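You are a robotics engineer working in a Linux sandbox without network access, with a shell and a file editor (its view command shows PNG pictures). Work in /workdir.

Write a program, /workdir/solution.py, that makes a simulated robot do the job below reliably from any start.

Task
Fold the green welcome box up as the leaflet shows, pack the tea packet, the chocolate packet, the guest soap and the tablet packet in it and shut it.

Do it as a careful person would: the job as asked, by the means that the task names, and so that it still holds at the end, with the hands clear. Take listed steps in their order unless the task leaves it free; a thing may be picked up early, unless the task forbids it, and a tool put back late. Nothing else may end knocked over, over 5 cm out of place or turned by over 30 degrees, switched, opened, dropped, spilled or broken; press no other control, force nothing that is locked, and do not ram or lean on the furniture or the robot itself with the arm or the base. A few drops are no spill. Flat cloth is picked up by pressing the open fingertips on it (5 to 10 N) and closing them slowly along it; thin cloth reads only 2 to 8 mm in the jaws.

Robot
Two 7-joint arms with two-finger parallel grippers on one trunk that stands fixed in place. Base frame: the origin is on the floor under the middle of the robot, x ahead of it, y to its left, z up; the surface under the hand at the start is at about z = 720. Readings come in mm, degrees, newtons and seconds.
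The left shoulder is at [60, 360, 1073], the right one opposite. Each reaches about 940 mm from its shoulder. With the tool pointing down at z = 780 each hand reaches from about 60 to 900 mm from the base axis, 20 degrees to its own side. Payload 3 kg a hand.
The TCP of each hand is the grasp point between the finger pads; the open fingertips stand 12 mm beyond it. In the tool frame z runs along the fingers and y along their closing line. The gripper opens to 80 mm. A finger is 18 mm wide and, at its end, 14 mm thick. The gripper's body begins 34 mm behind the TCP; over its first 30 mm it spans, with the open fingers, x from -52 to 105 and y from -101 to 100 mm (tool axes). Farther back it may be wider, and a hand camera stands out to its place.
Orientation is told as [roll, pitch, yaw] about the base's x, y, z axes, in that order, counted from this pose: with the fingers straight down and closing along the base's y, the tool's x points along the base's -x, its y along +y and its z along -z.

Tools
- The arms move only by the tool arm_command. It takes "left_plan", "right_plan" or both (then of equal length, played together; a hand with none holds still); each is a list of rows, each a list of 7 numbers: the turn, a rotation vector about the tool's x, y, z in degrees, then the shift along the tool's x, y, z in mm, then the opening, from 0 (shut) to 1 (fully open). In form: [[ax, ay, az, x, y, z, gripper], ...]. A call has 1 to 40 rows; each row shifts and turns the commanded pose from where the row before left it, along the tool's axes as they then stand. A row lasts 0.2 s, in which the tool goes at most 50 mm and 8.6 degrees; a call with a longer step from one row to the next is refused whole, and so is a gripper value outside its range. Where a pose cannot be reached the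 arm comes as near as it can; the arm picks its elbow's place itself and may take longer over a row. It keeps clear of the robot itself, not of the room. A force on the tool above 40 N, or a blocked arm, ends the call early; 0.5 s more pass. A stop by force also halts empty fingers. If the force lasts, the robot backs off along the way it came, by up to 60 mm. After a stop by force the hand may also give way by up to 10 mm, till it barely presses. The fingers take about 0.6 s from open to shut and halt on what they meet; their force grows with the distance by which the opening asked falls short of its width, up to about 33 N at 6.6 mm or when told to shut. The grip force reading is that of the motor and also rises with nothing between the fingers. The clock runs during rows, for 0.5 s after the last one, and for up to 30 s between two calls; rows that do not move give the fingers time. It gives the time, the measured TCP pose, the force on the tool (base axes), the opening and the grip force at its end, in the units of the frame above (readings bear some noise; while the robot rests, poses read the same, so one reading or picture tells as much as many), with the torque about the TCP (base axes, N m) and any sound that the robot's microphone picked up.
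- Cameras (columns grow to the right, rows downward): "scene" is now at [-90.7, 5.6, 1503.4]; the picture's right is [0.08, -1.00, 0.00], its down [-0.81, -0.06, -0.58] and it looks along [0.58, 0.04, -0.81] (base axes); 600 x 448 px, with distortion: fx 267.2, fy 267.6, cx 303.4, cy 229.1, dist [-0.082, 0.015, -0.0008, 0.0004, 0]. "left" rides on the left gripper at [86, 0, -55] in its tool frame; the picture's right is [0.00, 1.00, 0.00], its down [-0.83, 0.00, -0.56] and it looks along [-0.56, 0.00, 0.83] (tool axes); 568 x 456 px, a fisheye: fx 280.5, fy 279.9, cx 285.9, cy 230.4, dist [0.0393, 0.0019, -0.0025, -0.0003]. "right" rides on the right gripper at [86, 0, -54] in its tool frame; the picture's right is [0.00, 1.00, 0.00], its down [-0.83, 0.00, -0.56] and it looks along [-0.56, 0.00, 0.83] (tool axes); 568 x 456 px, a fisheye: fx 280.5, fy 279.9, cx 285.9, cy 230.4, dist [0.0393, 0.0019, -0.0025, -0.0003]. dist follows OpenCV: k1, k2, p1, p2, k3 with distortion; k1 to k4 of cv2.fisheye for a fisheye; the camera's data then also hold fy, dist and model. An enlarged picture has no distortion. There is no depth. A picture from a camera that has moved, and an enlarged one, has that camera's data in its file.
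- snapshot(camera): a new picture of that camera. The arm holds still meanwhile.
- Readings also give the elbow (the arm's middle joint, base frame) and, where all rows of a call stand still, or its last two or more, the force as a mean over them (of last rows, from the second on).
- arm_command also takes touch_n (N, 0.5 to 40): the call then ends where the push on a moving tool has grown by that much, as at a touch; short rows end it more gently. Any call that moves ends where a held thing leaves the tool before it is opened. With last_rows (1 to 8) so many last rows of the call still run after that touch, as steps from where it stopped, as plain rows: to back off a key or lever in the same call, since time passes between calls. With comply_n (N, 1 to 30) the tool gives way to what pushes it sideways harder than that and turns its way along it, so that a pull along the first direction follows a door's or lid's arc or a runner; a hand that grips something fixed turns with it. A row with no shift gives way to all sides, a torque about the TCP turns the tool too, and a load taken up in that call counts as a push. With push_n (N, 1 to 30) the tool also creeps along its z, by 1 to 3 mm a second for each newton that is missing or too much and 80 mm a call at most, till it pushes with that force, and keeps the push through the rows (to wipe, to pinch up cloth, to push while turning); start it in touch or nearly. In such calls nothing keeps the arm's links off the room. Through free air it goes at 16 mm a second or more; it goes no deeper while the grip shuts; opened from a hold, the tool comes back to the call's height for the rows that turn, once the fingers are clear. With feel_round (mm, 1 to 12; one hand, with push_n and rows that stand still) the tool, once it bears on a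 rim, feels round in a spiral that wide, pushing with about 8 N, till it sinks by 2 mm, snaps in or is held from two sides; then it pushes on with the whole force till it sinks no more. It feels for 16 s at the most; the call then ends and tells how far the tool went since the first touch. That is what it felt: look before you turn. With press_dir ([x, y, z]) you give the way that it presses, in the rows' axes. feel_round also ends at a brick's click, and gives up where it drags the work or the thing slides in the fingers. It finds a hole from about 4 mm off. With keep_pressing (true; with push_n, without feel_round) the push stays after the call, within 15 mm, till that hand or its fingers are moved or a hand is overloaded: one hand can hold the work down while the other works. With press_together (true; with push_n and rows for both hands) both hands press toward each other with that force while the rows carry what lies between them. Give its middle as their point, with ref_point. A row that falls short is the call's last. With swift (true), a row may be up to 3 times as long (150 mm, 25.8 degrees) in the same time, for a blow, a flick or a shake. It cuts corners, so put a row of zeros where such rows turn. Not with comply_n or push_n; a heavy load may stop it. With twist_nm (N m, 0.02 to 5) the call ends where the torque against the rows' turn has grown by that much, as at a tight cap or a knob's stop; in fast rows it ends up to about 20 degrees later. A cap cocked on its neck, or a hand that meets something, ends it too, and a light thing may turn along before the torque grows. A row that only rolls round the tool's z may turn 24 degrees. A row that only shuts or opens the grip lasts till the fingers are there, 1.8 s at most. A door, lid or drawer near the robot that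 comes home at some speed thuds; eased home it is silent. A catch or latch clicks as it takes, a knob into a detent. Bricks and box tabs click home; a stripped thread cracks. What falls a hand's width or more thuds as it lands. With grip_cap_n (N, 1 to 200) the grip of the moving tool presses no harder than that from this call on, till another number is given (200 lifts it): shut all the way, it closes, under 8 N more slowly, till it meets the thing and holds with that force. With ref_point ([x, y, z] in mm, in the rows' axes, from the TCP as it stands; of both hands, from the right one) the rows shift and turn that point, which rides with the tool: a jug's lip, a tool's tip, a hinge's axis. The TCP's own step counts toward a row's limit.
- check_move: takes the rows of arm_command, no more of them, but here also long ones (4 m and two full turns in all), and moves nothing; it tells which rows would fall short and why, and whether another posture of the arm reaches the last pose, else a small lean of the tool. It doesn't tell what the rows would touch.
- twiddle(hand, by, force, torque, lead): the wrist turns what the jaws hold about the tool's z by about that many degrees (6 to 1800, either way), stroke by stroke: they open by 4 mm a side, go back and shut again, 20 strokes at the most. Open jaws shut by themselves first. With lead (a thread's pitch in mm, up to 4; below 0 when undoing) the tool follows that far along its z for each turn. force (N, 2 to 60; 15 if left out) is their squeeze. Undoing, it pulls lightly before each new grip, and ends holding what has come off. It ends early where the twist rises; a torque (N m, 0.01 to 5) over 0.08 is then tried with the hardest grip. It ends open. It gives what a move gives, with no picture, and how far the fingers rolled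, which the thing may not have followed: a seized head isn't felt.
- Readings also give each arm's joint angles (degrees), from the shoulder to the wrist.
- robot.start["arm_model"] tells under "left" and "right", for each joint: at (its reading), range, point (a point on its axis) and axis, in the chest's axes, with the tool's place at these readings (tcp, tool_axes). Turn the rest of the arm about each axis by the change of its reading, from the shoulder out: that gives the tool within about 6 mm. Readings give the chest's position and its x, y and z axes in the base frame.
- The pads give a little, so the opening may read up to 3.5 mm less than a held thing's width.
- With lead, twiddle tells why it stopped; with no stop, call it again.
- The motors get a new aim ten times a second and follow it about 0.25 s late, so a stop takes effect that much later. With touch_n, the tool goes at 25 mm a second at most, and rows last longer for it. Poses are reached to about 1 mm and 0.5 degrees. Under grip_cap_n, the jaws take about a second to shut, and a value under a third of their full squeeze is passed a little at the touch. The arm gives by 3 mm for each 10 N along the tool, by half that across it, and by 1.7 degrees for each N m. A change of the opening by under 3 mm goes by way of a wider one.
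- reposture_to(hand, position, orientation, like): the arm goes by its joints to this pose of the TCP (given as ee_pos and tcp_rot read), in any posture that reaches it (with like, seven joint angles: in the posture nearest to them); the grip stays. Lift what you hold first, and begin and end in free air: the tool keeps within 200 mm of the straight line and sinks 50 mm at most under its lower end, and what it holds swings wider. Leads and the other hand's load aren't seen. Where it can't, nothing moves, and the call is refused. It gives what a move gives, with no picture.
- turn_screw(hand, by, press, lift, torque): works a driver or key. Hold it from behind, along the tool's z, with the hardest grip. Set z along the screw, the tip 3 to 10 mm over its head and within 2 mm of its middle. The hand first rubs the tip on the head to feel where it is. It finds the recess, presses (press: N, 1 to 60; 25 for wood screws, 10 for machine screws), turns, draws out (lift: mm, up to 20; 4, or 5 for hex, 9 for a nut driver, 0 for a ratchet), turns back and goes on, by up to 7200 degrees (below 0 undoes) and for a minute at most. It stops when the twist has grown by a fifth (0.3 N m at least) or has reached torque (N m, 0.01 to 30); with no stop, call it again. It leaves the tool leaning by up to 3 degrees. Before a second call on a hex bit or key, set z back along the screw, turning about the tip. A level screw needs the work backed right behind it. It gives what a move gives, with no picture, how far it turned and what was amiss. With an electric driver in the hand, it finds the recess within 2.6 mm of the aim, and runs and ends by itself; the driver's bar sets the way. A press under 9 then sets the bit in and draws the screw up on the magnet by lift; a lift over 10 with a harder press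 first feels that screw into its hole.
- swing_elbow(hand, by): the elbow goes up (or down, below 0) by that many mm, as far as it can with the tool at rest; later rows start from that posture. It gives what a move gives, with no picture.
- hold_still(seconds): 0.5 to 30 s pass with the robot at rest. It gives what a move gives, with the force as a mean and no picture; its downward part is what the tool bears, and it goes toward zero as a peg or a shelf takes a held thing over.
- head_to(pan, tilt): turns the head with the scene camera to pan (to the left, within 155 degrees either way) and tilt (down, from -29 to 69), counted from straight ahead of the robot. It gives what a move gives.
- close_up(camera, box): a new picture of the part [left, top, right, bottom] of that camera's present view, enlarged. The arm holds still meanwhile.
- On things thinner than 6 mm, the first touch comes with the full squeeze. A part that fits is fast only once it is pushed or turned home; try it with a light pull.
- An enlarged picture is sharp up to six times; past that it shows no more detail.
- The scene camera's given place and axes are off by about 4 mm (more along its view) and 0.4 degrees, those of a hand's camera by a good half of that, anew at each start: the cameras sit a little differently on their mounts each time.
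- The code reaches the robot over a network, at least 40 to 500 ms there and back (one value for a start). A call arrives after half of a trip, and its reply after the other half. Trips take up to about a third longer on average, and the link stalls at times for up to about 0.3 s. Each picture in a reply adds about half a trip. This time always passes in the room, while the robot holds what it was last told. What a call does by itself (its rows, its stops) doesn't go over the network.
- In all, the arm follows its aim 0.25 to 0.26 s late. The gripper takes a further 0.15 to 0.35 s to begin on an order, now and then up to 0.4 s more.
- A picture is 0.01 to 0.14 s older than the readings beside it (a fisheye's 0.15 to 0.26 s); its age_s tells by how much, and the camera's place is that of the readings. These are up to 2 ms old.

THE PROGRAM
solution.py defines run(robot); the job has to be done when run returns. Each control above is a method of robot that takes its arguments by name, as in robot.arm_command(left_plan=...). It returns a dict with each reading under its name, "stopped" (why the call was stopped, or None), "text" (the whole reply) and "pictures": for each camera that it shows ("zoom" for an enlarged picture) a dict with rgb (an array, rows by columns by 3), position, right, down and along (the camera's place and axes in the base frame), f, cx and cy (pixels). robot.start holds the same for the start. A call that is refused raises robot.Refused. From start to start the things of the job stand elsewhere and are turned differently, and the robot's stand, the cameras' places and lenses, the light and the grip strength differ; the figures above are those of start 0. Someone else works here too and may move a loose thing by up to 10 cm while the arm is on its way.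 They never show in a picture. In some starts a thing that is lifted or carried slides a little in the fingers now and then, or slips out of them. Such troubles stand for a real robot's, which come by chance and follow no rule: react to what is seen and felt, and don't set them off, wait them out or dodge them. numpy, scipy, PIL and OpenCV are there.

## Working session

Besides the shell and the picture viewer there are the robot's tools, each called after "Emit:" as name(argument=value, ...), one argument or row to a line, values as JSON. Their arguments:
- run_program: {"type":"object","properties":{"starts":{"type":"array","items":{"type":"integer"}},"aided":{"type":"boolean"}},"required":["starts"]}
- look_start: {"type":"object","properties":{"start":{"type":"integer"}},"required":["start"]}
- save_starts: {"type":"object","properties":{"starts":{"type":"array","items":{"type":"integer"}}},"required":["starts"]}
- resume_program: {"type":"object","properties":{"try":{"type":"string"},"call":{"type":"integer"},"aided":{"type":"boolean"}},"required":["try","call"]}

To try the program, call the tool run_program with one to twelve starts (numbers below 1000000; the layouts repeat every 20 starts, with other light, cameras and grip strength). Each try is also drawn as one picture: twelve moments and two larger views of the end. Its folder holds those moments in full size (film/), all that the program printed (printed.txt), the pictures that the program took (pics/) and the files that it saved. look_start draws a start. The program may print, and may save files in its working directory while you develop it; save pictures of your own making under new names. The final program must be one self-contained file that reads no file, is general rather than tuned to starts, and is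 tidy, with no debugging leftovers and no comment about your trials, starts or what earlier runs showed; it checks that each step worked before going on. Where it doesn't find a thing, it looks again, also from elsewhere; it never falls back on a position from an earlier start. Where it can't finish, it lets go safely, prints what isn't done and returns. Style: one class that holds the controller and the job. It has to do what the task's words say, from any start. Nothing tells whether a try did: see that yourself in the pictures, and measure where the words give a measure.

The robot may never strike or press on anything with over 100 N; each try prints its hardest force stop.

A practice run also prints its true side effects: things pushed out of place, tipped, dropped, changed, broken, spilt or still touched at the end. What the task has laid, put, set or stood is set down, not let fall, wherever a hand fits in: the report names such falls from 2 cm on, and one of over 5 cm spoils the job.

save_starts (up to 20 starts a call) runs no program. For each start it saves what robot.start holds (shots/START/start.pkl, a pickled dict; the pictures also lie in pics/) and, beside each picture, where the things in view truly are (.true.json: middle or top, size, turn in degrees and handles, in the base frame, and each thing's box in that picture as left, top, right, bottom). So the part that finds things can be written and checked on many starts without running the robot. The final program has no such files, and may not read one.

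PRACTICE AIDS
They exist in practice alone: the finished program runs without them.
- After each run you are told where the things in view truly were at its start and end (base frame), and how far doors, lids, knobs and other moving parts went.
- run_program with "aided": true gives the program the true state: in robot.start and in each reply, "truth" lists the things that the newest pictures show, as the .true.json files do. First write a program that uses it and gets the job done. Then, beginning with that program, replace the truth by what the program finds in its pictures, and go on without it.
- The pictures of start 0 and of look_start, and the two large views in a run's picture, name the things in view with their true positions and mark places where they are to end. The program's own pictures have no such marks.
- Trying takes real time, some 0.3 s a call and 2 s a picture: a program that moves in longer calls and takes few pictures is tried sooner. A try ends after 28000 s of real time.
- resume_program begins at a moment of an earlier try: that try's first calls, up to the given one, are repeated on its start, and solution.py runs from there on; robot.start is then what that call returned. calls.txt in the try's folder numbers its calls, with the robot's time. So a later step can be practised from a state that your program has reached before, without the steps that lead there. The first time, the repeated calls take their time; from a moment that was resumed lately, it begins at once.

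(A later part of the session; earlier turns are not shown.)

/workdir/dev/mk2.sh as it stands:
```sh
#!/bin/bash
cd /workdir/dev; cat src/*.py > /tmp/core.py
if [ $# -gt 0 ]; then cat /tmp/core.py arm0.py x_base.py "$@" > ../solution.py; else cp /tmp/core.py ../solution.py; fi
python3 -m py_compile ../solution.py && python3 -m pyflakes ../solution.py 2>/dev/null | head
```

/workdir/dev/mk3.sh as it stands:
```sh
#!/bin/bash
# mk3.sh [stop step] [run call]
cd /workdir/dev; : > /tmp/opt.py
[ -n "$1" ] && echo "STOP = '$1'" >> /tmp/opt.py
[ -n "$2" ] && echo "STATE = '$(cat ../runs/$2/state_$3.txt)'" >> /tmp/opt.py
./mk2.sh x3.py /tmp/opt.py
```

```bash
cd /workdir/dev; cat src/d_sight.py src/e_room.py
```

```text
    # ---- Looking

    def close_up(self, camera, box):
        picture = self.robot.close_up(camera=camera, box=[int(edge) for edge in box])["pictures"]["zoom"]
        green = greenness(picture["rgb"])
        return dict(picture, green=green, counts=np.ones_like(green))

    def head_look(self, spot, half_width):
        """An enlarged head picture about a spot of the table, with the leaflet's green left out."""
        middle = project(self.head_view, vec(*spot, TABLE))
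        half = vec(half_width, 0.75 * half_width)
        middle = np.clip(middle, half, self.head_view["rgb"].shape[1::-1] - half)
        picture = self.close_up("scene", np.r_[middle - half, middle + half])
        if self.other_green:
            earlier, mask = self.other_green
            rows, columns = np.indices(picture["green"].shape)
            rays = np.dstack([columns - picture["cx"], rows - picture["cy"], np.full(rows.shape, picture["f"])])
            points = picture["position"] + rays @ [picture[axis] for axis in ("right", "down", "along")]
            picture["counts"] -= cv2.remap(mask, np.float32(project(earlier, points)), None, cv2.INTER_NEAREST)
        return corrected(picture, self.head_error)

    def raise_hands(self):
        """Takes both hands out of the head camera's view of the whole table."""
        for side in HAND:
            self.park(side, rest=vec(430, 350 * side, 1130))

    def misfit(self, picture, place, bends, scale=4):
        return np.sum(mismatch(picture, draw_box(picture, place, bends, bool(self.packed), 1), scale) ** 2)

    def guess_place(self, picture, bends, turns):
        """The best of the places, turned by these angles, that centre the box on the largest green patch."""
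        view, spots = overhead(picture, vec(*self.place[:2], 0), 420, cell=4)
        _, labels, stats, _ = cv2.connectedComponentsWithStats(np.uint8(cv2.blur(greenness(view), (3, 3)) > 0.5))
        if len(stats) < 2:
            raise RuntimeError("the box is not in view")
        seen = spots[labels == 1 + stats[1:, cv2.CC_STAT_AREA].argmax()].mean(0)
        places = [self.place]
        for turn in turns:
            place = self.place + (0, 0, turn)
            drawn, _ = overhead(dict(picture, rgb=draw_box(picture, place, bends, zoom=1)),
                                vec(*self.place[:2], 0), 420, cell=4)
            places.append(place + np.r_[seen - spots[drawn > 0].mean(0), 0])
        return min(places, key=lambda place: self.misfit(picture, place, bends, 8))

    @staticmethod
    def fit_blank(picture, place):
        return fit(lambda values, scale: mismatch(picture, draw_box(picture, values, {}), scale), place, (1, 1, 0.3))

    def fit_box(self, picture, bends, moved):
        """The place and the bends, near the given ones, that best explain the picture."""
        place = self.guess_place(picture, bends, range(-60, 61, 10))
        for name in moved:
            bends = min(({**bends, name: angle} for angle in (bends[name], *range(0, 131, 10))),
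                        key=lambda bends: self.misfit(picture, place, bends))
        names = [name for name in CREASES if not self.fixed(name)]

        def split(values):
            return values[:3], {**bends, **dict(zip(names, np.maximum(values[3:], -4)))}

        def residual(values, scale):
            return mismatch(picture, draw_box(picture, *split(values), bool(self.packed)), scale)

        return split(fit(residual, np.r_[place, [bends[name] for name in names]],
                         [1, 1, 0.3] + [1.5] * len(names), [0, 0, 0] + [0.8] * len(names)))

    def look_at_box(self, expected=None):
        """Measures the box's place and bends, both for a step that has worked and for one that has not."""
        self.park(LEFT, RIGHT)
        expected = expected or {}
        guesses = [(self.bends, ())] + [({**self.bends, **expected}, moved) for moved in ((), expected) if expected]
        for _ in range(3):
            picture, before = self.head_look(self.place[:2] + (90, 0), 105), self.place
            self.place, self.bends = min((self.fit_box(picture, *guess) for guess in guesses),
                                         key=lambda found: self.misfit(picture, *found, 2))
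            if np.linalg.norm(self.place[:2] - before[:2]) < 25:
                break
        self.place[2] = wrap(self.place[2])

    def fixed(self, crease):
        """Whether a locked side wall holds this crease square."""
        if crease in ("front", "back"):
            return len(self.locked) == 2
        return isinstance(crease, tuple) and crease[0] != "wing" and crease[1] in self.locked

    def calibrate(self):
        """Takes the head camera's mounting error from two opposite hand-camera views of the blank."""
        for _ in range(4):
            middle = placed(BLANK_MIDDLE, self.place)
            before = self.fit_blank(self.head_look(middle, 100), self.place)
            views = []
            for yaws in ((50,), (-40, -130)):
                turns = [spin("zy", yaw, 15) @ FINGERS_DOWN for yaw in yaws]
                self.move(LEFT, [(vec(*middle, 1120) - axes @ HAND_CAMERA, axes, 80) for axes in turns] + [STAY],
                          step=49)
                views.append(self.fit_blank(self.close_up("left", (110, 20, 460, 285)), before))
            self.raise_hands()
            picture, place = self.head_look(middle, 100), np.mean(views, 0)
            self.place = self.fit_blank(picture, self.guess_place(picture, {}, range(-60, 61, 10)))
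            if np.abs(self.place - before).max() < 2 and np.abs(views[0] - views[1]).max() < 20:
                self.place = place
                self.head_error = fit(
                    lambda error, scale: mismatch(picture, draw_box(corrected(picture, error), place, {}), scale),
                    np.zeros(6), (1, 1, 1, 0.3, 0.3, 0.3), (0, 0, 0, 5, 5, 5))
                return
        raise RuntimeError("the cameras do not agree on where the blank lies")

    def find_table_edge(self, picture):
        """Finds where the bright table top ends toward the robot."""
        view, spots = overhead(picture, vec(260, 0, 0), 260)
        brightness = np.percentile(view[60:200, :, 1], 75, axis=1)
        dark = np.flatnonzero(brightness[:-10] < 0.7 * brightness[10:])
        if not len(dark):
            raise RuntimeError("the table's edge is not in view")
        self.table_edge = spots[60 + dark[-1], 0, 0] + 3

    def find_leaflet(self, picture):
        """Finds the leaflet's foot, which runs just below its drawing of the box from above."""
        view, spots = overhead(picture, vec(700, -50, 0), 450, cell=3)
        _, labels, stats, _ = cv2.connectedComponentsWithStats(np.uint8(cv2.blur(greenness(view), (3, 3)) > 0.5))
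        patches = [spots[labels == label] for label, area in enumerate(stats[:, cv2.CC_STAT_AREA]) if 500 < area < 4000]
        lowest = sorted(patches, key=lambda patch: patch[:, 0].min())[:2]
        if len(lowest) < 2:
            raise RuntimeError("the leaflet is not in view")
        edges = []
        for yaw in range(-30, 31):
            view, spots = overhead(picture, vec(*max(lowest, key=len).mean(0), yaw), 100, cell=1)
            rise = np.diff(greenness(view[:100, 50:150]).mean(1))
            edges.append((np.sum(rise ** 2), yaw, spots[rise.argmax(), 100]))
        _, yaw, edge = max(edges, key=lambda edge: edge[0])
        self.leaflet = placed((-19, 103), vec(*edge, yaw)), vec(cos(yaw), sin(yaw))

    def open_table(self, spots):
        """Which of these spots are on the table, not under the leaflet and not taken by a known thing."""
        foot, away = self.leaflet
        free = ((spots - foot) @ away < -15) | (np.abs((spots - foot) @ (-away[1], away[0])) > 240)
        for place in self.packets.values():
            free &= np.linalg.norm(spots - place[:2], axis=2) > 36
        if self.locked:
            free &= (np.abs(spots - self.place[:2]) > (75, 110)).any(2)
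        return free & (spots[..., 0] > self.table_edge) & (spots[..., 0] < 900) & (np.abs(spots[..., 1]) < 600)

    def head_views(self):
        """Pictures of both halves of the table, each with its middle and its reach."""
        self.raise_hands()
        for side in HAND:
            yield self.head_look((560, 290 * side), 110), vec(580, 290 * side), 310

    def hand_views(self):
        """The same from the hands' cameras, which also see behind the box."""
        axes = spin("y", 15) @ FINGERS_DOWN
        for side in HAND:
            for spot in (vec(450, 330 * side), vec(660, 330 * side), vec(660, 100 * side)):
                self.move(side, [(vec(spot[0] - 130, spot[1], 1150) - axes @ HAND_CAMERA, axes, 80), STAY], step=49)
                yield self.close_up(HAND[side], (110, 20, 460, 285)), spot, 200
            self.park(side)

    def find_packets(self):
        """Finds the packets that are not yet in the box, the coloured ones first."""
        wanted = sorted((name for name in PACKETS if name not in self.packed), key=lambda name: name not in TINTS)
        self.packets = {}
        for views in (self.head_views, self.hand_views):
            pictures = list(views())
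            for name in (name for name in wanted if name not in self.packets):
                score, place = max((match_packet(picture, name, spot, reach, self.open_table)
                                    for picture, spot, reach in pictures), key=lambda match: match[0])
                if score > SURE_MATCH:
                    self.packets[name] = place
            if len(self.packets) == len(wanted):
                return

    def survey(self):
        """Finds the blank, the table's edge and the leaflet."""
        self.raise_hands()
        self.reading = self.robot.head_to(pan=0, tilt=52)
        self.head_view = self.robot.snapshot(camera="scene")["pictures"]["scene"]
        self.other_green, self.head_error = None, np.zeros(6)
        wide = self.head_look((500, 0), 170)
        self.place = vec(FOLDING_X, 0, 0)
        self.place = self.fit_blank(wide, self.guess_place(wide, {}, range(0, 360, 10)))
        blank = cv2.dilate(draw_box(wide, self.place, {}, zoom=1), np.ones((9, 9))) > 0
        self.other_green = wide, cv2.dilate(np.float32((wide["green"] > 0.3) & ~blank), np.ones((5, 5)))
        self.calibrate()
        self.find_table_edge(corrected(wide, self.head_error))
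        self.find_leaflet(corrected(wide, self.head_error))

    # ---- Making room

    def leaflet_room(self, points):
        """How far the nearest of these points of the table lies in front of the leaflet."""
        foot, away = self.leaflet
        return ((foot - points) @ away).min()

    def limit(self, behind):
        """How far ahead the box may lie if a hand is to reach this far behind its middle."""
        foot, away = self.leaflet
        return min((foot - vec(behind, v)) @ away / away[0] for v in (-120, 80))

    def flap_limit(self):
        return min(420, self.limit(325))

    def starting_place(self):
        """Where the blank leaves room for a finger at its front edge, and behind its flap if it can."""
        return vec(max(self.flap_limit() - 12, self.table_edge + 138), 0, 0)

    def slide_path(self, goal):
        """The places of the flat blank on its way to the goal, clear of the leaflet."""
        start = vec(*self.place[:2], wrap(self.place[2]))
        first, last = placed(BLANK_MIDDLE, start), placed(BLANK_MIDDLE, goal)
        count = int(max(np.linalg.norm(last - first) / 12, abs(goal[2] - start[2]) / 3)) + 3
        path = [start]
        for t in steps(0, count, 1) / count:
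            yaw = start[2] + t * (goal[2] - start[2])
            middle = first + t * (last - first)
            place = vec(*placed(-BLANK_MIDDLE, vec(*middle, yaw)), yaw)
            wanted = min(15, 150 * t + self.leaflet_room(placed(BLANK_HULL, start)))
            place[:2] -= self.leaflet[1] * max(0, wanted - self.leaflet_room(placed(BLANK_HULL, place)))
            path.append(place)
        return path

    @staticmethod
    def finger_beside(push_point, place, clearance):
        """The spot of the shut fingertips beside a push point of a blank that lies at this place."""
        point, normals = push_point
        in_room = placed(normals, vec(0, 0, place[2]))
        return placed(point, place) - (np.abs(in_room) @ (9, 14) + clearance) @ in_room

    def pushable(self, pair, path):
        """How many steps of a path the left and the right fingertips can drive from two push points."""
        wrenches = []
        for point, normals in pair:
            arm = (point - BLANK_MIDDLE) / FRICTION_RADIUS
            for x, y in np.vstack([placed(normals, vec(0, 0, slant)) for slant in (-11, 11)]):
                wrenches.append((x, y, arm[0] * y - arm[1] * x, 0.06))  # the last term rules out squeezing
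        for count, (now, then) in enumerate(zip(path, path[1:])):
            slide = placed(placed(BLANK_MIDDLE, then) - placed(BLANK_MIDDLE, now), vec(0, 0, -now[2]))
            twist = vec(*slide, FRICTION_RADIUS * np.radians(then[2] - now[2]))
            if nnls(np.transpose(wrenches), np.r_[twist, 0])[1] > 0.13 * np.linalg.norm(twist):
                return count
            for place in (now, then):
                left, right = spots = np.array([self.finger_beside(point, place, 0) for point in pair])
                if (left[1] - right[1] < 130 or np.linalg.norm(left - right) < 270 or left[1] < -20 or right[1] > 60
                        or spots[:, 0].min() < max(240, self.table_edge + 8) or self.leaflet_room(spots) < 40):
                    return count
        return len(path) - 1

    def best_stroke(self):
        """The push points and the path that bring the blank nearest to its starting place."""
        goal = self.starting_place()
        yaw = wrap(self.place[2])
        middle, wanted = placed(BLANK_MIDDLE, self.place), placed(BLANK_MIDDLE, goal)
        strokes = []
        for end in (goal, vec(*placed(-BLANK_MIDDLE, vec(*middle, 0)), 0),
                    vec(*placed(-BLANK_MIDDLE, vec(*wanted, yaw)), yaw)):
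            path = self.slide_path(end)
            for pair in permutations(PUSH_POINTS, 2):
                part = path[:self.pushable(pair, path) + 1]
                left_over = np.hypot(np.linalg.norm(placed(BLANK_MIDDLE, part[-1]) - wanted),
                                     FRICTION_RADIUS * np.radians(part[-1][2]))
                strokes.append((left_over - 2 * sum(len(normals) for _, normals in pair) * (len(part) > 1), pair, part))
        return min(strokes, key=lambda stroke: stroke[0])[1:]

    def slide_blank(self):
        """Pushes the flat blank by its edges, with the shut fingertips just over the table."""
        pair, path = self.best_stroke()
        if len(path) < 2:
            raise RuntimeError("no way to push the blank")
        points = dict(zip((LEFT, RIGHT), pair))
        heights = {}

        def beside(side, place, clearance, height):
            return self.upright(self.finger_beside(points[side], place, clearance), height, 0, 0)

        self.arrival_gap = dict.fromkeys(HAND, 0)
        self.move_both({side: [beside(side, path[0], 6, 160), beside(side, path[0], 6, 14), STAY] for side in HAND})
        for side in HAND:
            self.sync(side)
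            self.move(side, [beside(side, path[0], 6, 5)], step=5)
            self.shift(side, -9 * UP, step=0.8, touch_n=1.5)
            heights[side] = self.measured(side)[0][2] - 12 - TABLE + 1
        if max(heights.values()) < 3:
            for first in range(0, len(path), 4):
                self.move_both({side: [beside(side, place, 2.5, heights[side]) for place in path[first:first + 4]]
                                for side in HAND}, step=3.5)
                self.place = path[first:first + 4][-1]
                for side in HAND:
                    self.sync(side)
        self.move_both({side: [beside(side, self.place, 5, 4), beside(side, self.place, 5, 60)] for side in HAND})

    def footprint(self, name, place, margin_along=0, margin_across=0):
        length, width, _ = PACKETS[name]
        return placed(rectangle(length / 2 + margin_along, width / 2 + margin_across), place)

    def in_the_way(self, name, place, margin=20):
        """Whether a packet lying there would be met by the blank or by the hands that fold it."""
        outline = self.footprint(name, place, margin, margin)
        return abs(place[1]) < 305 or any(overlap(outline, placed(BLANK_HULL, blank))
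                                          for blank in self.slide_path(self.starting_place())[::3])

    def free_spot(self, name):
        """The nearest place aside where a packet can lie and be picked up again."""
        now = self.packets[name]
        side = LEFT if now[1] > 0 else RIGHT
        spots = [vec(x, y * side, 0) for y in (335, 370, 405) for x in np.arange(self.table_edge + 90, 740, 15)]
        for spot in sorted(spots, key=lambda spot: np.linalg.norm(spot[:2] - now[:2])):
            crowded = any(overlap(self.footprint(name, spot, 15, 35), self.footprint(other, place))
                          or overlap(self.footprint(name, spot), self.footprint(other, place, 15, 35))
                          for other, place in self.packets.items() if other != name)
            by_leaflet = side == RIGHT and self.leaflet_room(spot[None, :2]) < 120
            if not crowded and not by_leaflet and not self.in_the_way(name, spot, 28):
                return spot
        raise RuntimeError(f"no free place for the {name}")
```

```bash
cd /workdir/dev; cat src/f_packets.py src/h_lid.py x3.py; cat sum.sh lg.sh; nproc
```

```text
    # ---- Handling the packets

    def holds(self, side, name):
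        return -5 < self.gap(side) - PACKETS[name][1] < 4

    def finger_room(self, name, opening):
        """Whether fingers opened this much wider than a packet clear the packets beside it."""
        fingers = placed(rectangle(12, PACKETS[name][1] / 2 + opening / 2 + 16), self.packets[name])
        return not any(overlap(fingers, self.footprint(other, place))
                       for other, place in self.packets.items() if other != name)

    def held_offset(self, side, name):
        """How far the middle of the held packet lies beyond the fingers, by its edges in the hand's camera."""
        length, _, height = PACKETS[name]
        position, axes = self.measured(side)
        picture = self.close_up(HAND[side], (160, 130, 410, 420))
        middle = int(project(picture, position)[0])
        colours = cv2.GaussianBlur(np.log(np.float32(picture["rgb"][:, middle - 40:middle + 40]) + 20), (0, 0), 2)
        edges = np.linalg.norm(np.median(np.gradient(colours, axis=0), axis=1), axis=1)
        edges = np.minimum(maximum_filter1d(edges, 15), 0.03) + 0.004
        offsets = np.arange(-30, 31)

        def edge_at(along, depth):
            points = position + np.outer(along - offsets, axes[:, 0]) + depth * axes[:, 2]
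            return np.interp(project(picture, points)[:, 1], np.arange(len(edges)), edges)

        beyond = np.max([edge_at(length / 2 + more, 1 + height) for more in range(7, 23, 2)], axis=0)
        score = edge_at(length / 2, 1 + height) * edge_at(-length / 2, 1) * np.sqrt(edge_at(length / 2, 1)) / beyond
        return offsets[np.argmax(np.convolve(score, np.ones(3), "same") * (1 - np.abs(offsets) / 80))]

    def pick(self, name):
        """Grips a packet by the middle of its long sides and returns the hand that holds it."""
        _, width, height = PACKETS[name]
        for attempt in range(6):
            if name not in self.packets:
                self.find_packets()
            if name not in self.packets:
                break
            guess = self.packets.pop(name)
            side = LEFT if guess[1] > 0 else RIGHT
            if abs(self.aim[-side][0][1]) < 200:
                self.park(-side)
            self.sync(side)

            def over(place, tips, gap):
                return self.upright(place, tips, side * (wrap(side * place[2] + 30, 180) - 30), gap)

            self.move(side, [over(guess, 130, 80), STAY], step=49)
            score, place = match_packet(self.close_up(HAND[side], (120, 40, 450, 290)), name, guess, 100)
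            if score < SURE_MATCH:
                continue
            self.packets[name] = place
            if np.linalg.norm(place[:2] - guess[:2]) > 30:
                continue
            gap = self.arrival_gap[side] = width + (16 if self.finger_room(name, 16) else 8)
            self.move(side, [over(place, height + 25, gap), over(place, height + 7, gap)])
            self.sync(side)
            if not self.move(side, [over(place, height - 11, gap)], step=5, touch_n=5):
                self.grip(side, 0, grip_cap_n=20)
                if self.holds(side, name) and (attempt > 2 or abs(self.held_offset(side, name)) < 8):
                    return side
            self.withdraw(side, gap, 90)
        raise RuntimeError(f"could not pick up the {name}")

    def carry(self, side, name, path):
        """Carries the held packet along a path, and gives up if it slips out on the way."""
        self.packets.pop(name, None)
        self.carried = side
        if self.move(side, path, step=30) or not self.holds(side, name):
            raise RuntimeError(f"the {name} slipped out of the fingers")

    def lower(self, side, tips):
        """Lowers the held packet until it stands; tells whether the fingertips are then as low as expected."""
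        self.sync(side)
        self.shift(side, (TABLE + 12 + tips - 4 - self.aim[side][0][2]) * UP, step=4, touch_n=2.5)
        return self.aim[side][0][2] < TABLE + 12 + tips + 9

    def release(self, side, name):
        held, self.carried = self.holds(side, name), None
        self.withdraw(side, PACKETS[name][1] + 7)
        return held

    def put_aside(self, name):
        side = self.pick(name)
        spot, height = self.free_spot(name), PACKETS[name][2]
        self.carry(side, name, [(self.aim[side][0] + 30 * UP, None, 0), self.upright(spot, height + 19, 0, 0)])
        self.lower(side, height - 11)
        if self.release(side, name):
            self.packets[name] = spot

    def clear_table(self):
        """Puts aside the packets that lie where the box is to be folded."""
        moved = Counter()
        for _ in range(3 * len(PACKETS)):
            if len(self.packets) < len(PACKETS):
                self.find_packets()
            crowding = [name for name, place in self.packets.items() if self.in_the_way(name, place) and moved[name] < 2]
            if not crowding:
                return
            name = max(crowding, key=lambda name: (self.finger_room(name, 16), abs(self.packets[name][1])))
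            self.put_aside(name)
            moved[name] += 1
            if len(crowding) == 1:
                self.find_packets()

    def pack(self, name):
        """Sets a packet down in the box, on the hand's own side and on top of what lies there.

        A packet that has slid in the fingers may come down on a wall; then it is lifted and aimed anew."""
        _, width, height = PACKETS[name]
        side = self.pick(name)
        half = side if len(self.stacks[side]) < 2 else -side
        floor = 3 + sum(PACKETS[below][2] for below in self.stacks[half])
        across = (58 - width / 2) * half * side

        def at(u, v, tips):
            return self.pose(side, vec(u, v, tips), lean(), 0)

        self.carry(side, name, [(self.aim[side][0] + 30 * UP, None, 0), at(-25, 290, height + 19),
                                at(-25, 200, height + 19), at(-25, 170, height + 66)])
        seen = np.clip(-2 - self.held_offset(side, name), -20, 2)
        self.carry(side, name, [at(-20, across, height + 66)])
        for along in (seen, -2, -12, -20, 2):
            self.carry(side, name, [at(along, across, height + 66), STAY])
            if self.lower(side, floor + height - 11) or not self.holds(side, name):
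                break
            self.carry(side, name, [at(along, across, height + 66)])
        else:
            self.carry(side, name, [at(-25, 200, height + 66), at(-25, 320, height + 19)])
            raise RuntimeError(f"the {name} does not go into the box")
        self.release(side, name)
        self.stacks[half].append(name)
        self.packed.append(name)
        self.move(side, [self.pose(side, vec(-25, across, 130), lean(), None)])

    # ---- Shutting the lid

    def hold_box(self, side):
        """Holds the packed box by its front wall, clear of the packets and of the lid's bent parts."""
        if self.bends["wing", side] < 30:
            self.pinch_front(side)
        else:
            self.reach(side, self.inner_finger(side, -75, 90, 80), "upright pinch")
            self.move(side, [self.inner_finger(side, u, z, 80) for u, z in ((-70, 68), (-48, 66), (-48, 47))] + [STAY],
                      step=15)
            self.sync(side)
            self.move(side, [self.inner_finger(side, -47.5, 45, 18), STAY], step=8)
            self.grip(side, 0, grip_cap_n=200)
        self.press(side, 13)

    def release_box(self, side):
        if self.bends["wing", side] < 30:
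            self.withdraw(side, 24, 80)
        else:
            self.withdraw(side, 18, 2)
            self.move(side, [self.inner_finger(side, u, z, 80)
                             for u, z in ((-45, 47), (-45, 47), (-46, 67), (-72, 69), (-75, 90))], step=8)
            self.shift(side, self.toward(side, (0, 200, 0)))

    def inner_finger(self, side, u, z, gap):
        """The upright hand across the front wall, placed by the finger that is inside the box."""
        return self.pose(side, vec(u, 38, z), lean(0, 0, -90), gap, (0, gap / 2, 12))

    def on_open_lid(self, u, v, z):
        """A point given for an upright lid, moved with the lid as it stands."""
        return vec(u - (z - 60.5) * sin(self.bends["lid"]), v, z)

    def fold_flap(self):
        def astride(angle, gap, v=63, radius=33):
            point = self.on_open_lid(56.5, v, 170) + radius * vec(-sin(angle), 0, cos(angle))
            return self.pose(LEFT, point, lean(-angle, 62, 90), gap)

        angle = max(self.bends["flap"], 0)
        self.hold_box(RIGHT)
        self.reach(LEFT, astride(angle, 44, 120, 50), "flap")
        self.move(LEFT, [astride(angle, 44), STAY], step=15)
        self.grip(LEFT, 0, grip_cap_n=200)
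        self.move(LEFT, [astride(angle, 0) for angle in steps(angle, 95, 8)] + [STAY] * 3)
        self.move(LEFT, [astride(angle, 0) for angle in steps(95, 52, 8)]
                  + [astride(52, 32), STAY, astride(52, 32, 120, 50)], step=20)
        self.release_box(RIGHT)

    def fold_wing(self, side):
        def behind(angle, radius, turn):
            point = self.on_open_lid(56.5 - radius * sin(angle) + 1.5 * cos(angle),
                                     87 + radius * cos(angle) + 1.5 * sin(angle), 116)
            return self.pose(side, point, spin("z", turn) @ lean(0, 62, 90), 40, (9, -20 - 14 * (angle > 90 + turn), 12))

        path = [behind(*point) for point in WING]
        self.hold_box(-side)
        self.reach(side, (path[0][0] + self.toward(side, (0, 50, 20)), *path[0][1:]), "wing")
        self.move(side, [path[0], STAY], step=15)
        self.sync(side)
        self.move(side, path[1:] + [STAY], step=10)
        self.wait(3)
        self.move(side, path[:2:-1], step=20)
        self.shift(side, self.toward(side, (0, 60, 30)))
        self.release_box(-side)

    def lower_lid(self):
        """Squeezes both wings in and swings the lid forward by them, so that they enter the box."""
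        def both(*points, **options):
            def beside(side, angle, radius, v):
                point = vec(56.5 - radius * sin(angle) - 3 * cos(angle), v, 60.5 + radius * cos(angle) - 3 * sin(angle))
                turn = spin("yz", -np.interp(angle, (0, 25, 75), (0, 25, 35)), 4) @ lean(0, 55, 90)
                return self.pose(side, point, turn, 0, (9, 0, 12))
            if options.pop("reach", False):
                for side in HAND:
                    self.reach(side, beside(side, *points[0]), "lid clamp")
            else:
                self.move_both({side: [beside(side, *point) for point in points] + [STAY] for side in HAND}, **options)

        first = float(np.clip(self.bends["lid"], 0, 40))
        both((first, 100, 135), reach=True)
        both((first, 93, 104), step=15)
        for side in HAND:
            self.sync(side)
        both((first, 93, 104), (first, 93, 84), step=4)
        both(*[(angle, np.interp(angle, (0, 2, 8, 30), (93, 91, 89.5, 88)), 84) for angle in steps(first, 70, 4)], step=8)
        self.wait(3)
        both((70, 88, 100), (62, 90, 130), step=8)

    def tuck_flap(self):
        """Bends the flap in behind the front wall and presses the lid shut, with a backstop behind the box."""
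        def backstop(u, z):
            return self.pose(RIGHT, vec(u, 0, z), spin("xyz", -15, 30, 180), 80, (-9, 0, 12))

        def turned(twist):
            return spin("zxy", twist, -24, -np.interp(twist, (13, 29), (7, 0)))

        def on_flap(lid, flap):
            slope = lid + flap
            outward = vec(cos(slope), 0, sin(slope))
            point = vec(56.5 - 109.5 * sin(lid) - 31 * sin(slope), 25, 60.5 + 109.5 * cos(lid) + 31 * cos(slope))
            point += outward * (1.5 + max(0, -14 * turned(13)[:, 1] @ outward))
            return self.pose(LEFT, point, turned(13), 80, (-9, 40, 12))

        def on_lid(lid, twist, deeper=0):
            point = vec(59.5 - 109.5 * sin(lid), -45, 62 + 109.5 * cos(lid) - deeper)
            return self.pose(LEFT, point, turned(twist), 80, (0, -40, 12))

        self.reach(RIGHT, backstop(85, 130), "backstop")
        self.move(RIGHT, [backstop(66, 44), STAY], step=20)
        self.sync(RIGHT)
        self.move(RIGHT, [backstop(58.5, 44), STAY], step=4)
        position, axes, gap = start = on_flap(41.5, 40)
        self.reach(LEFT, (position + 40 * UP, axes, gap), "tuck")
        self.move(LEFT, [start], step=10)
        for points in (((46, 52), (50, 65), (53, 80)), ((55, 92), (56, 104)), ((58, 114),), ((63, 116), (69, 114))):
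            self.move(LEFT, [on_flap(*point) for point in points] + [STAY], step=6)
        self.move(LEFT, [on_lid(69, 21), STAY] + [on_lid(angle, 29) for angle in (70, 76, 83, 90)]
                  + [STAY, on_lid(90, 29, 4), STAY], step=6, turn=4)
        self.wait(4)
        self.shift(LEFT, self.toward(LEFT, (-10, 0, 80)), step=15)
        self.shift(RIGHT, self.toward(RIGHT, (15, 0, 0)), step=8)
        self.shift(RIGHT, self.toward(RIGHT, (10, 0, 100)))
import zlib, base64
STATE = None; STOP = None; SKIP = ()
TN = {'front': 'front wall', 'back': 'back wall', 'lid': 'lid', 'flap': 'tuck flap', 'front ear': 'front ear', 'back ear': 'back ear', 'wing': 'lid wing', 'outer': 'outer wall', 'top': 'wall top', 'inner': 'inner wall'}
KEEP = 'place bends packets packed locked cleared stacks table_edge leaflet head_error'.split()
class Done(Exception): pass
class Dev(BoxPacker):
    told = {}
    def report(s):
        spy = s.robot; T = {k: t for k, t in spy.truth.items() if t['k'] >= spy.k - 1}; out = []
        for c in CREASES:
            n = TN[c] if isinstance(c, str) else HAND[c[1]] + ' ' + TN[c[0]]; t = T.get(n, {}).get('now')
            if s.fixed(c) or abs(s.bends[c]) < 8 and abs(t or 0) < 5 or abs(s.bends[c] - s.told.get(c, 0)) < 4 and abs((t or s.bends[c]) - s.bends[c]) < 6: continue
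            s.told[c] = s.bends[c]; out.append('%s %.0f/%s' % (c if isinstance(c, str) else HAND[c[1]][0].upper() + c[0].replace(' ', '')[:6], s.bends[c], '?' if t is None else '%.0f' % t))
        t = T.get('green welcome box')
        log('==   see', s.place, 'err', None if t is None else np.r_[s.place[:2] - t['centre'][:2], wrap(s.place[2] - t['yaw'] - 90)], ', '.join(out))
    def look_at_box(s, expected=None):
        super().look_at_box(expected); s.report()
    def calibrate(s):
        super().calibrate(); s.report(); log('==   head error', s.head_error)
    def survey(s):
        if STATE:
            d = pickle.loads(zlib.decompress(base64.b64decode(STATE))); s.__dict__.update(d); s.look_at_box(); return
        super().survey(); log('==   edge %.0f' % s.table_edge, 'leaflet', s.leaflet[0], '%.1f' % np.degrees(np.arcsin(s.leaflet[1][1])))
    def find_packets(s):
        super().find_packets(); T = s.robot.truth
        log('==   packets', *['%s %s%s' % (n[:3], p.round(), '' if n not in T or np.linalg.norm(p[:2] - T[n]['centre'][:2]) < 7 else 'TRUE%s' % T[n]['centre']) for n, p in s.packets.items()])
    def held_offset(s, side, name):
        r = super().held_offset(side, name); t = s.robot.truth.get(name); p, R = s.measured(side)
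        log('     offset %.1f' % r, t and ('true %.1f' % ((p[:2] - t['centre'][:2]) @ R[:2, 0]), t['tilt'], t['k'] == s.robot.k)); return r
    def let_go(s):
        log('==   TROUBLE', traceback.format_exc().strip().split('\n')[-1][:170]); super().let_go()
    def attempt(s, name, action):
        if name not in ('look at the box', 'find the blank'):
            d = {k: getattr(s, k) for k in KEEP}
            d['head_view'] = dict(s.head_view, rgb=np.zeros_like(s.head_view['rgb']))
            d['other_green'] = ({k: v for k, v in s.other_green[0].items() if k not in ('rgb', 'green', 'counts')}, s.other_green[1])
            open('state_%d.txt' % s.robot.k, 'w').write(base64.b64encode(zlib.compress(pickle.dumps(d))).decode())
            log('== STEP', name, 'call', s.robot.k, 't%.0f' % s.robot.t, 'real %.0f' % (time.time() - T0), 'clicks', s.clicks)
            if STOP and name.startswith(STOP): raise Done()
        return super().attempt(name, action)
def run(robot):
    global T0; T0 = time.time()
    b, spy = start(robot, Dev)
    try: b.work()
    except Done: pass
    except Exception: log('== CRASH', traceback.format_exc()[-700:])
    log('== END t%.0f' % spy.t, 'real %.0f' % (time.time() - T0))
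def print(*a): log("== PRINT", " ".join(map(str, a))[:90]) if not str(a[0]).startswith("Trouble") else None
#!/bin/bash
for d in /workdir/runs/$1*; do echo "#### $(basename $d)"; grep '^==' $d/log.txt | cut -c4-${2:-200}; done
#!/bin/bash
# lg.sh run from to [width]
awk -v a=$2 -v b=$3 '$1+0>=a && $1+0<=b' /workdir/runs/$1/log.txt | grep -v "\.park\|^[0-9]* t[0-9.]* park" | sed 's/; the commanded pose now lies on//; s/ (\(left\|right\) hand)//; s/ hand out of reach, approached as far as the arm can//; s/\[ */[/g; s/  */ /g; s/\. / /g; s/\.\]/]/g; s/-0 /0 /g; s/-0\]/0]/g; s/ t[0-9.]* [a-z_]*\./ /; s/,t0)/)/' | cut -c1-${4:-150}
2
```

```bash
cd /workdir/dev; cp -r src src_096; sed -i 's/^STATE = None; STOP = None; SKIP = ()/STATE = None; STOP = None; SKIP = (); PATIENCE = 1550/' x3.py; ./mk3.sh; tail -3 ../solution.py
```

```text
    except Exception: log('== CRASH', traceback.format_exc()[-700:])
    log('== END t%.0f' % spy.t, 'real %.0f' % (time.time() - T0))
def print(*a): log("== PRINT", " ".join(map(str, a))[:90]) if not str(a[0]).startswith("Trouble") else None
```

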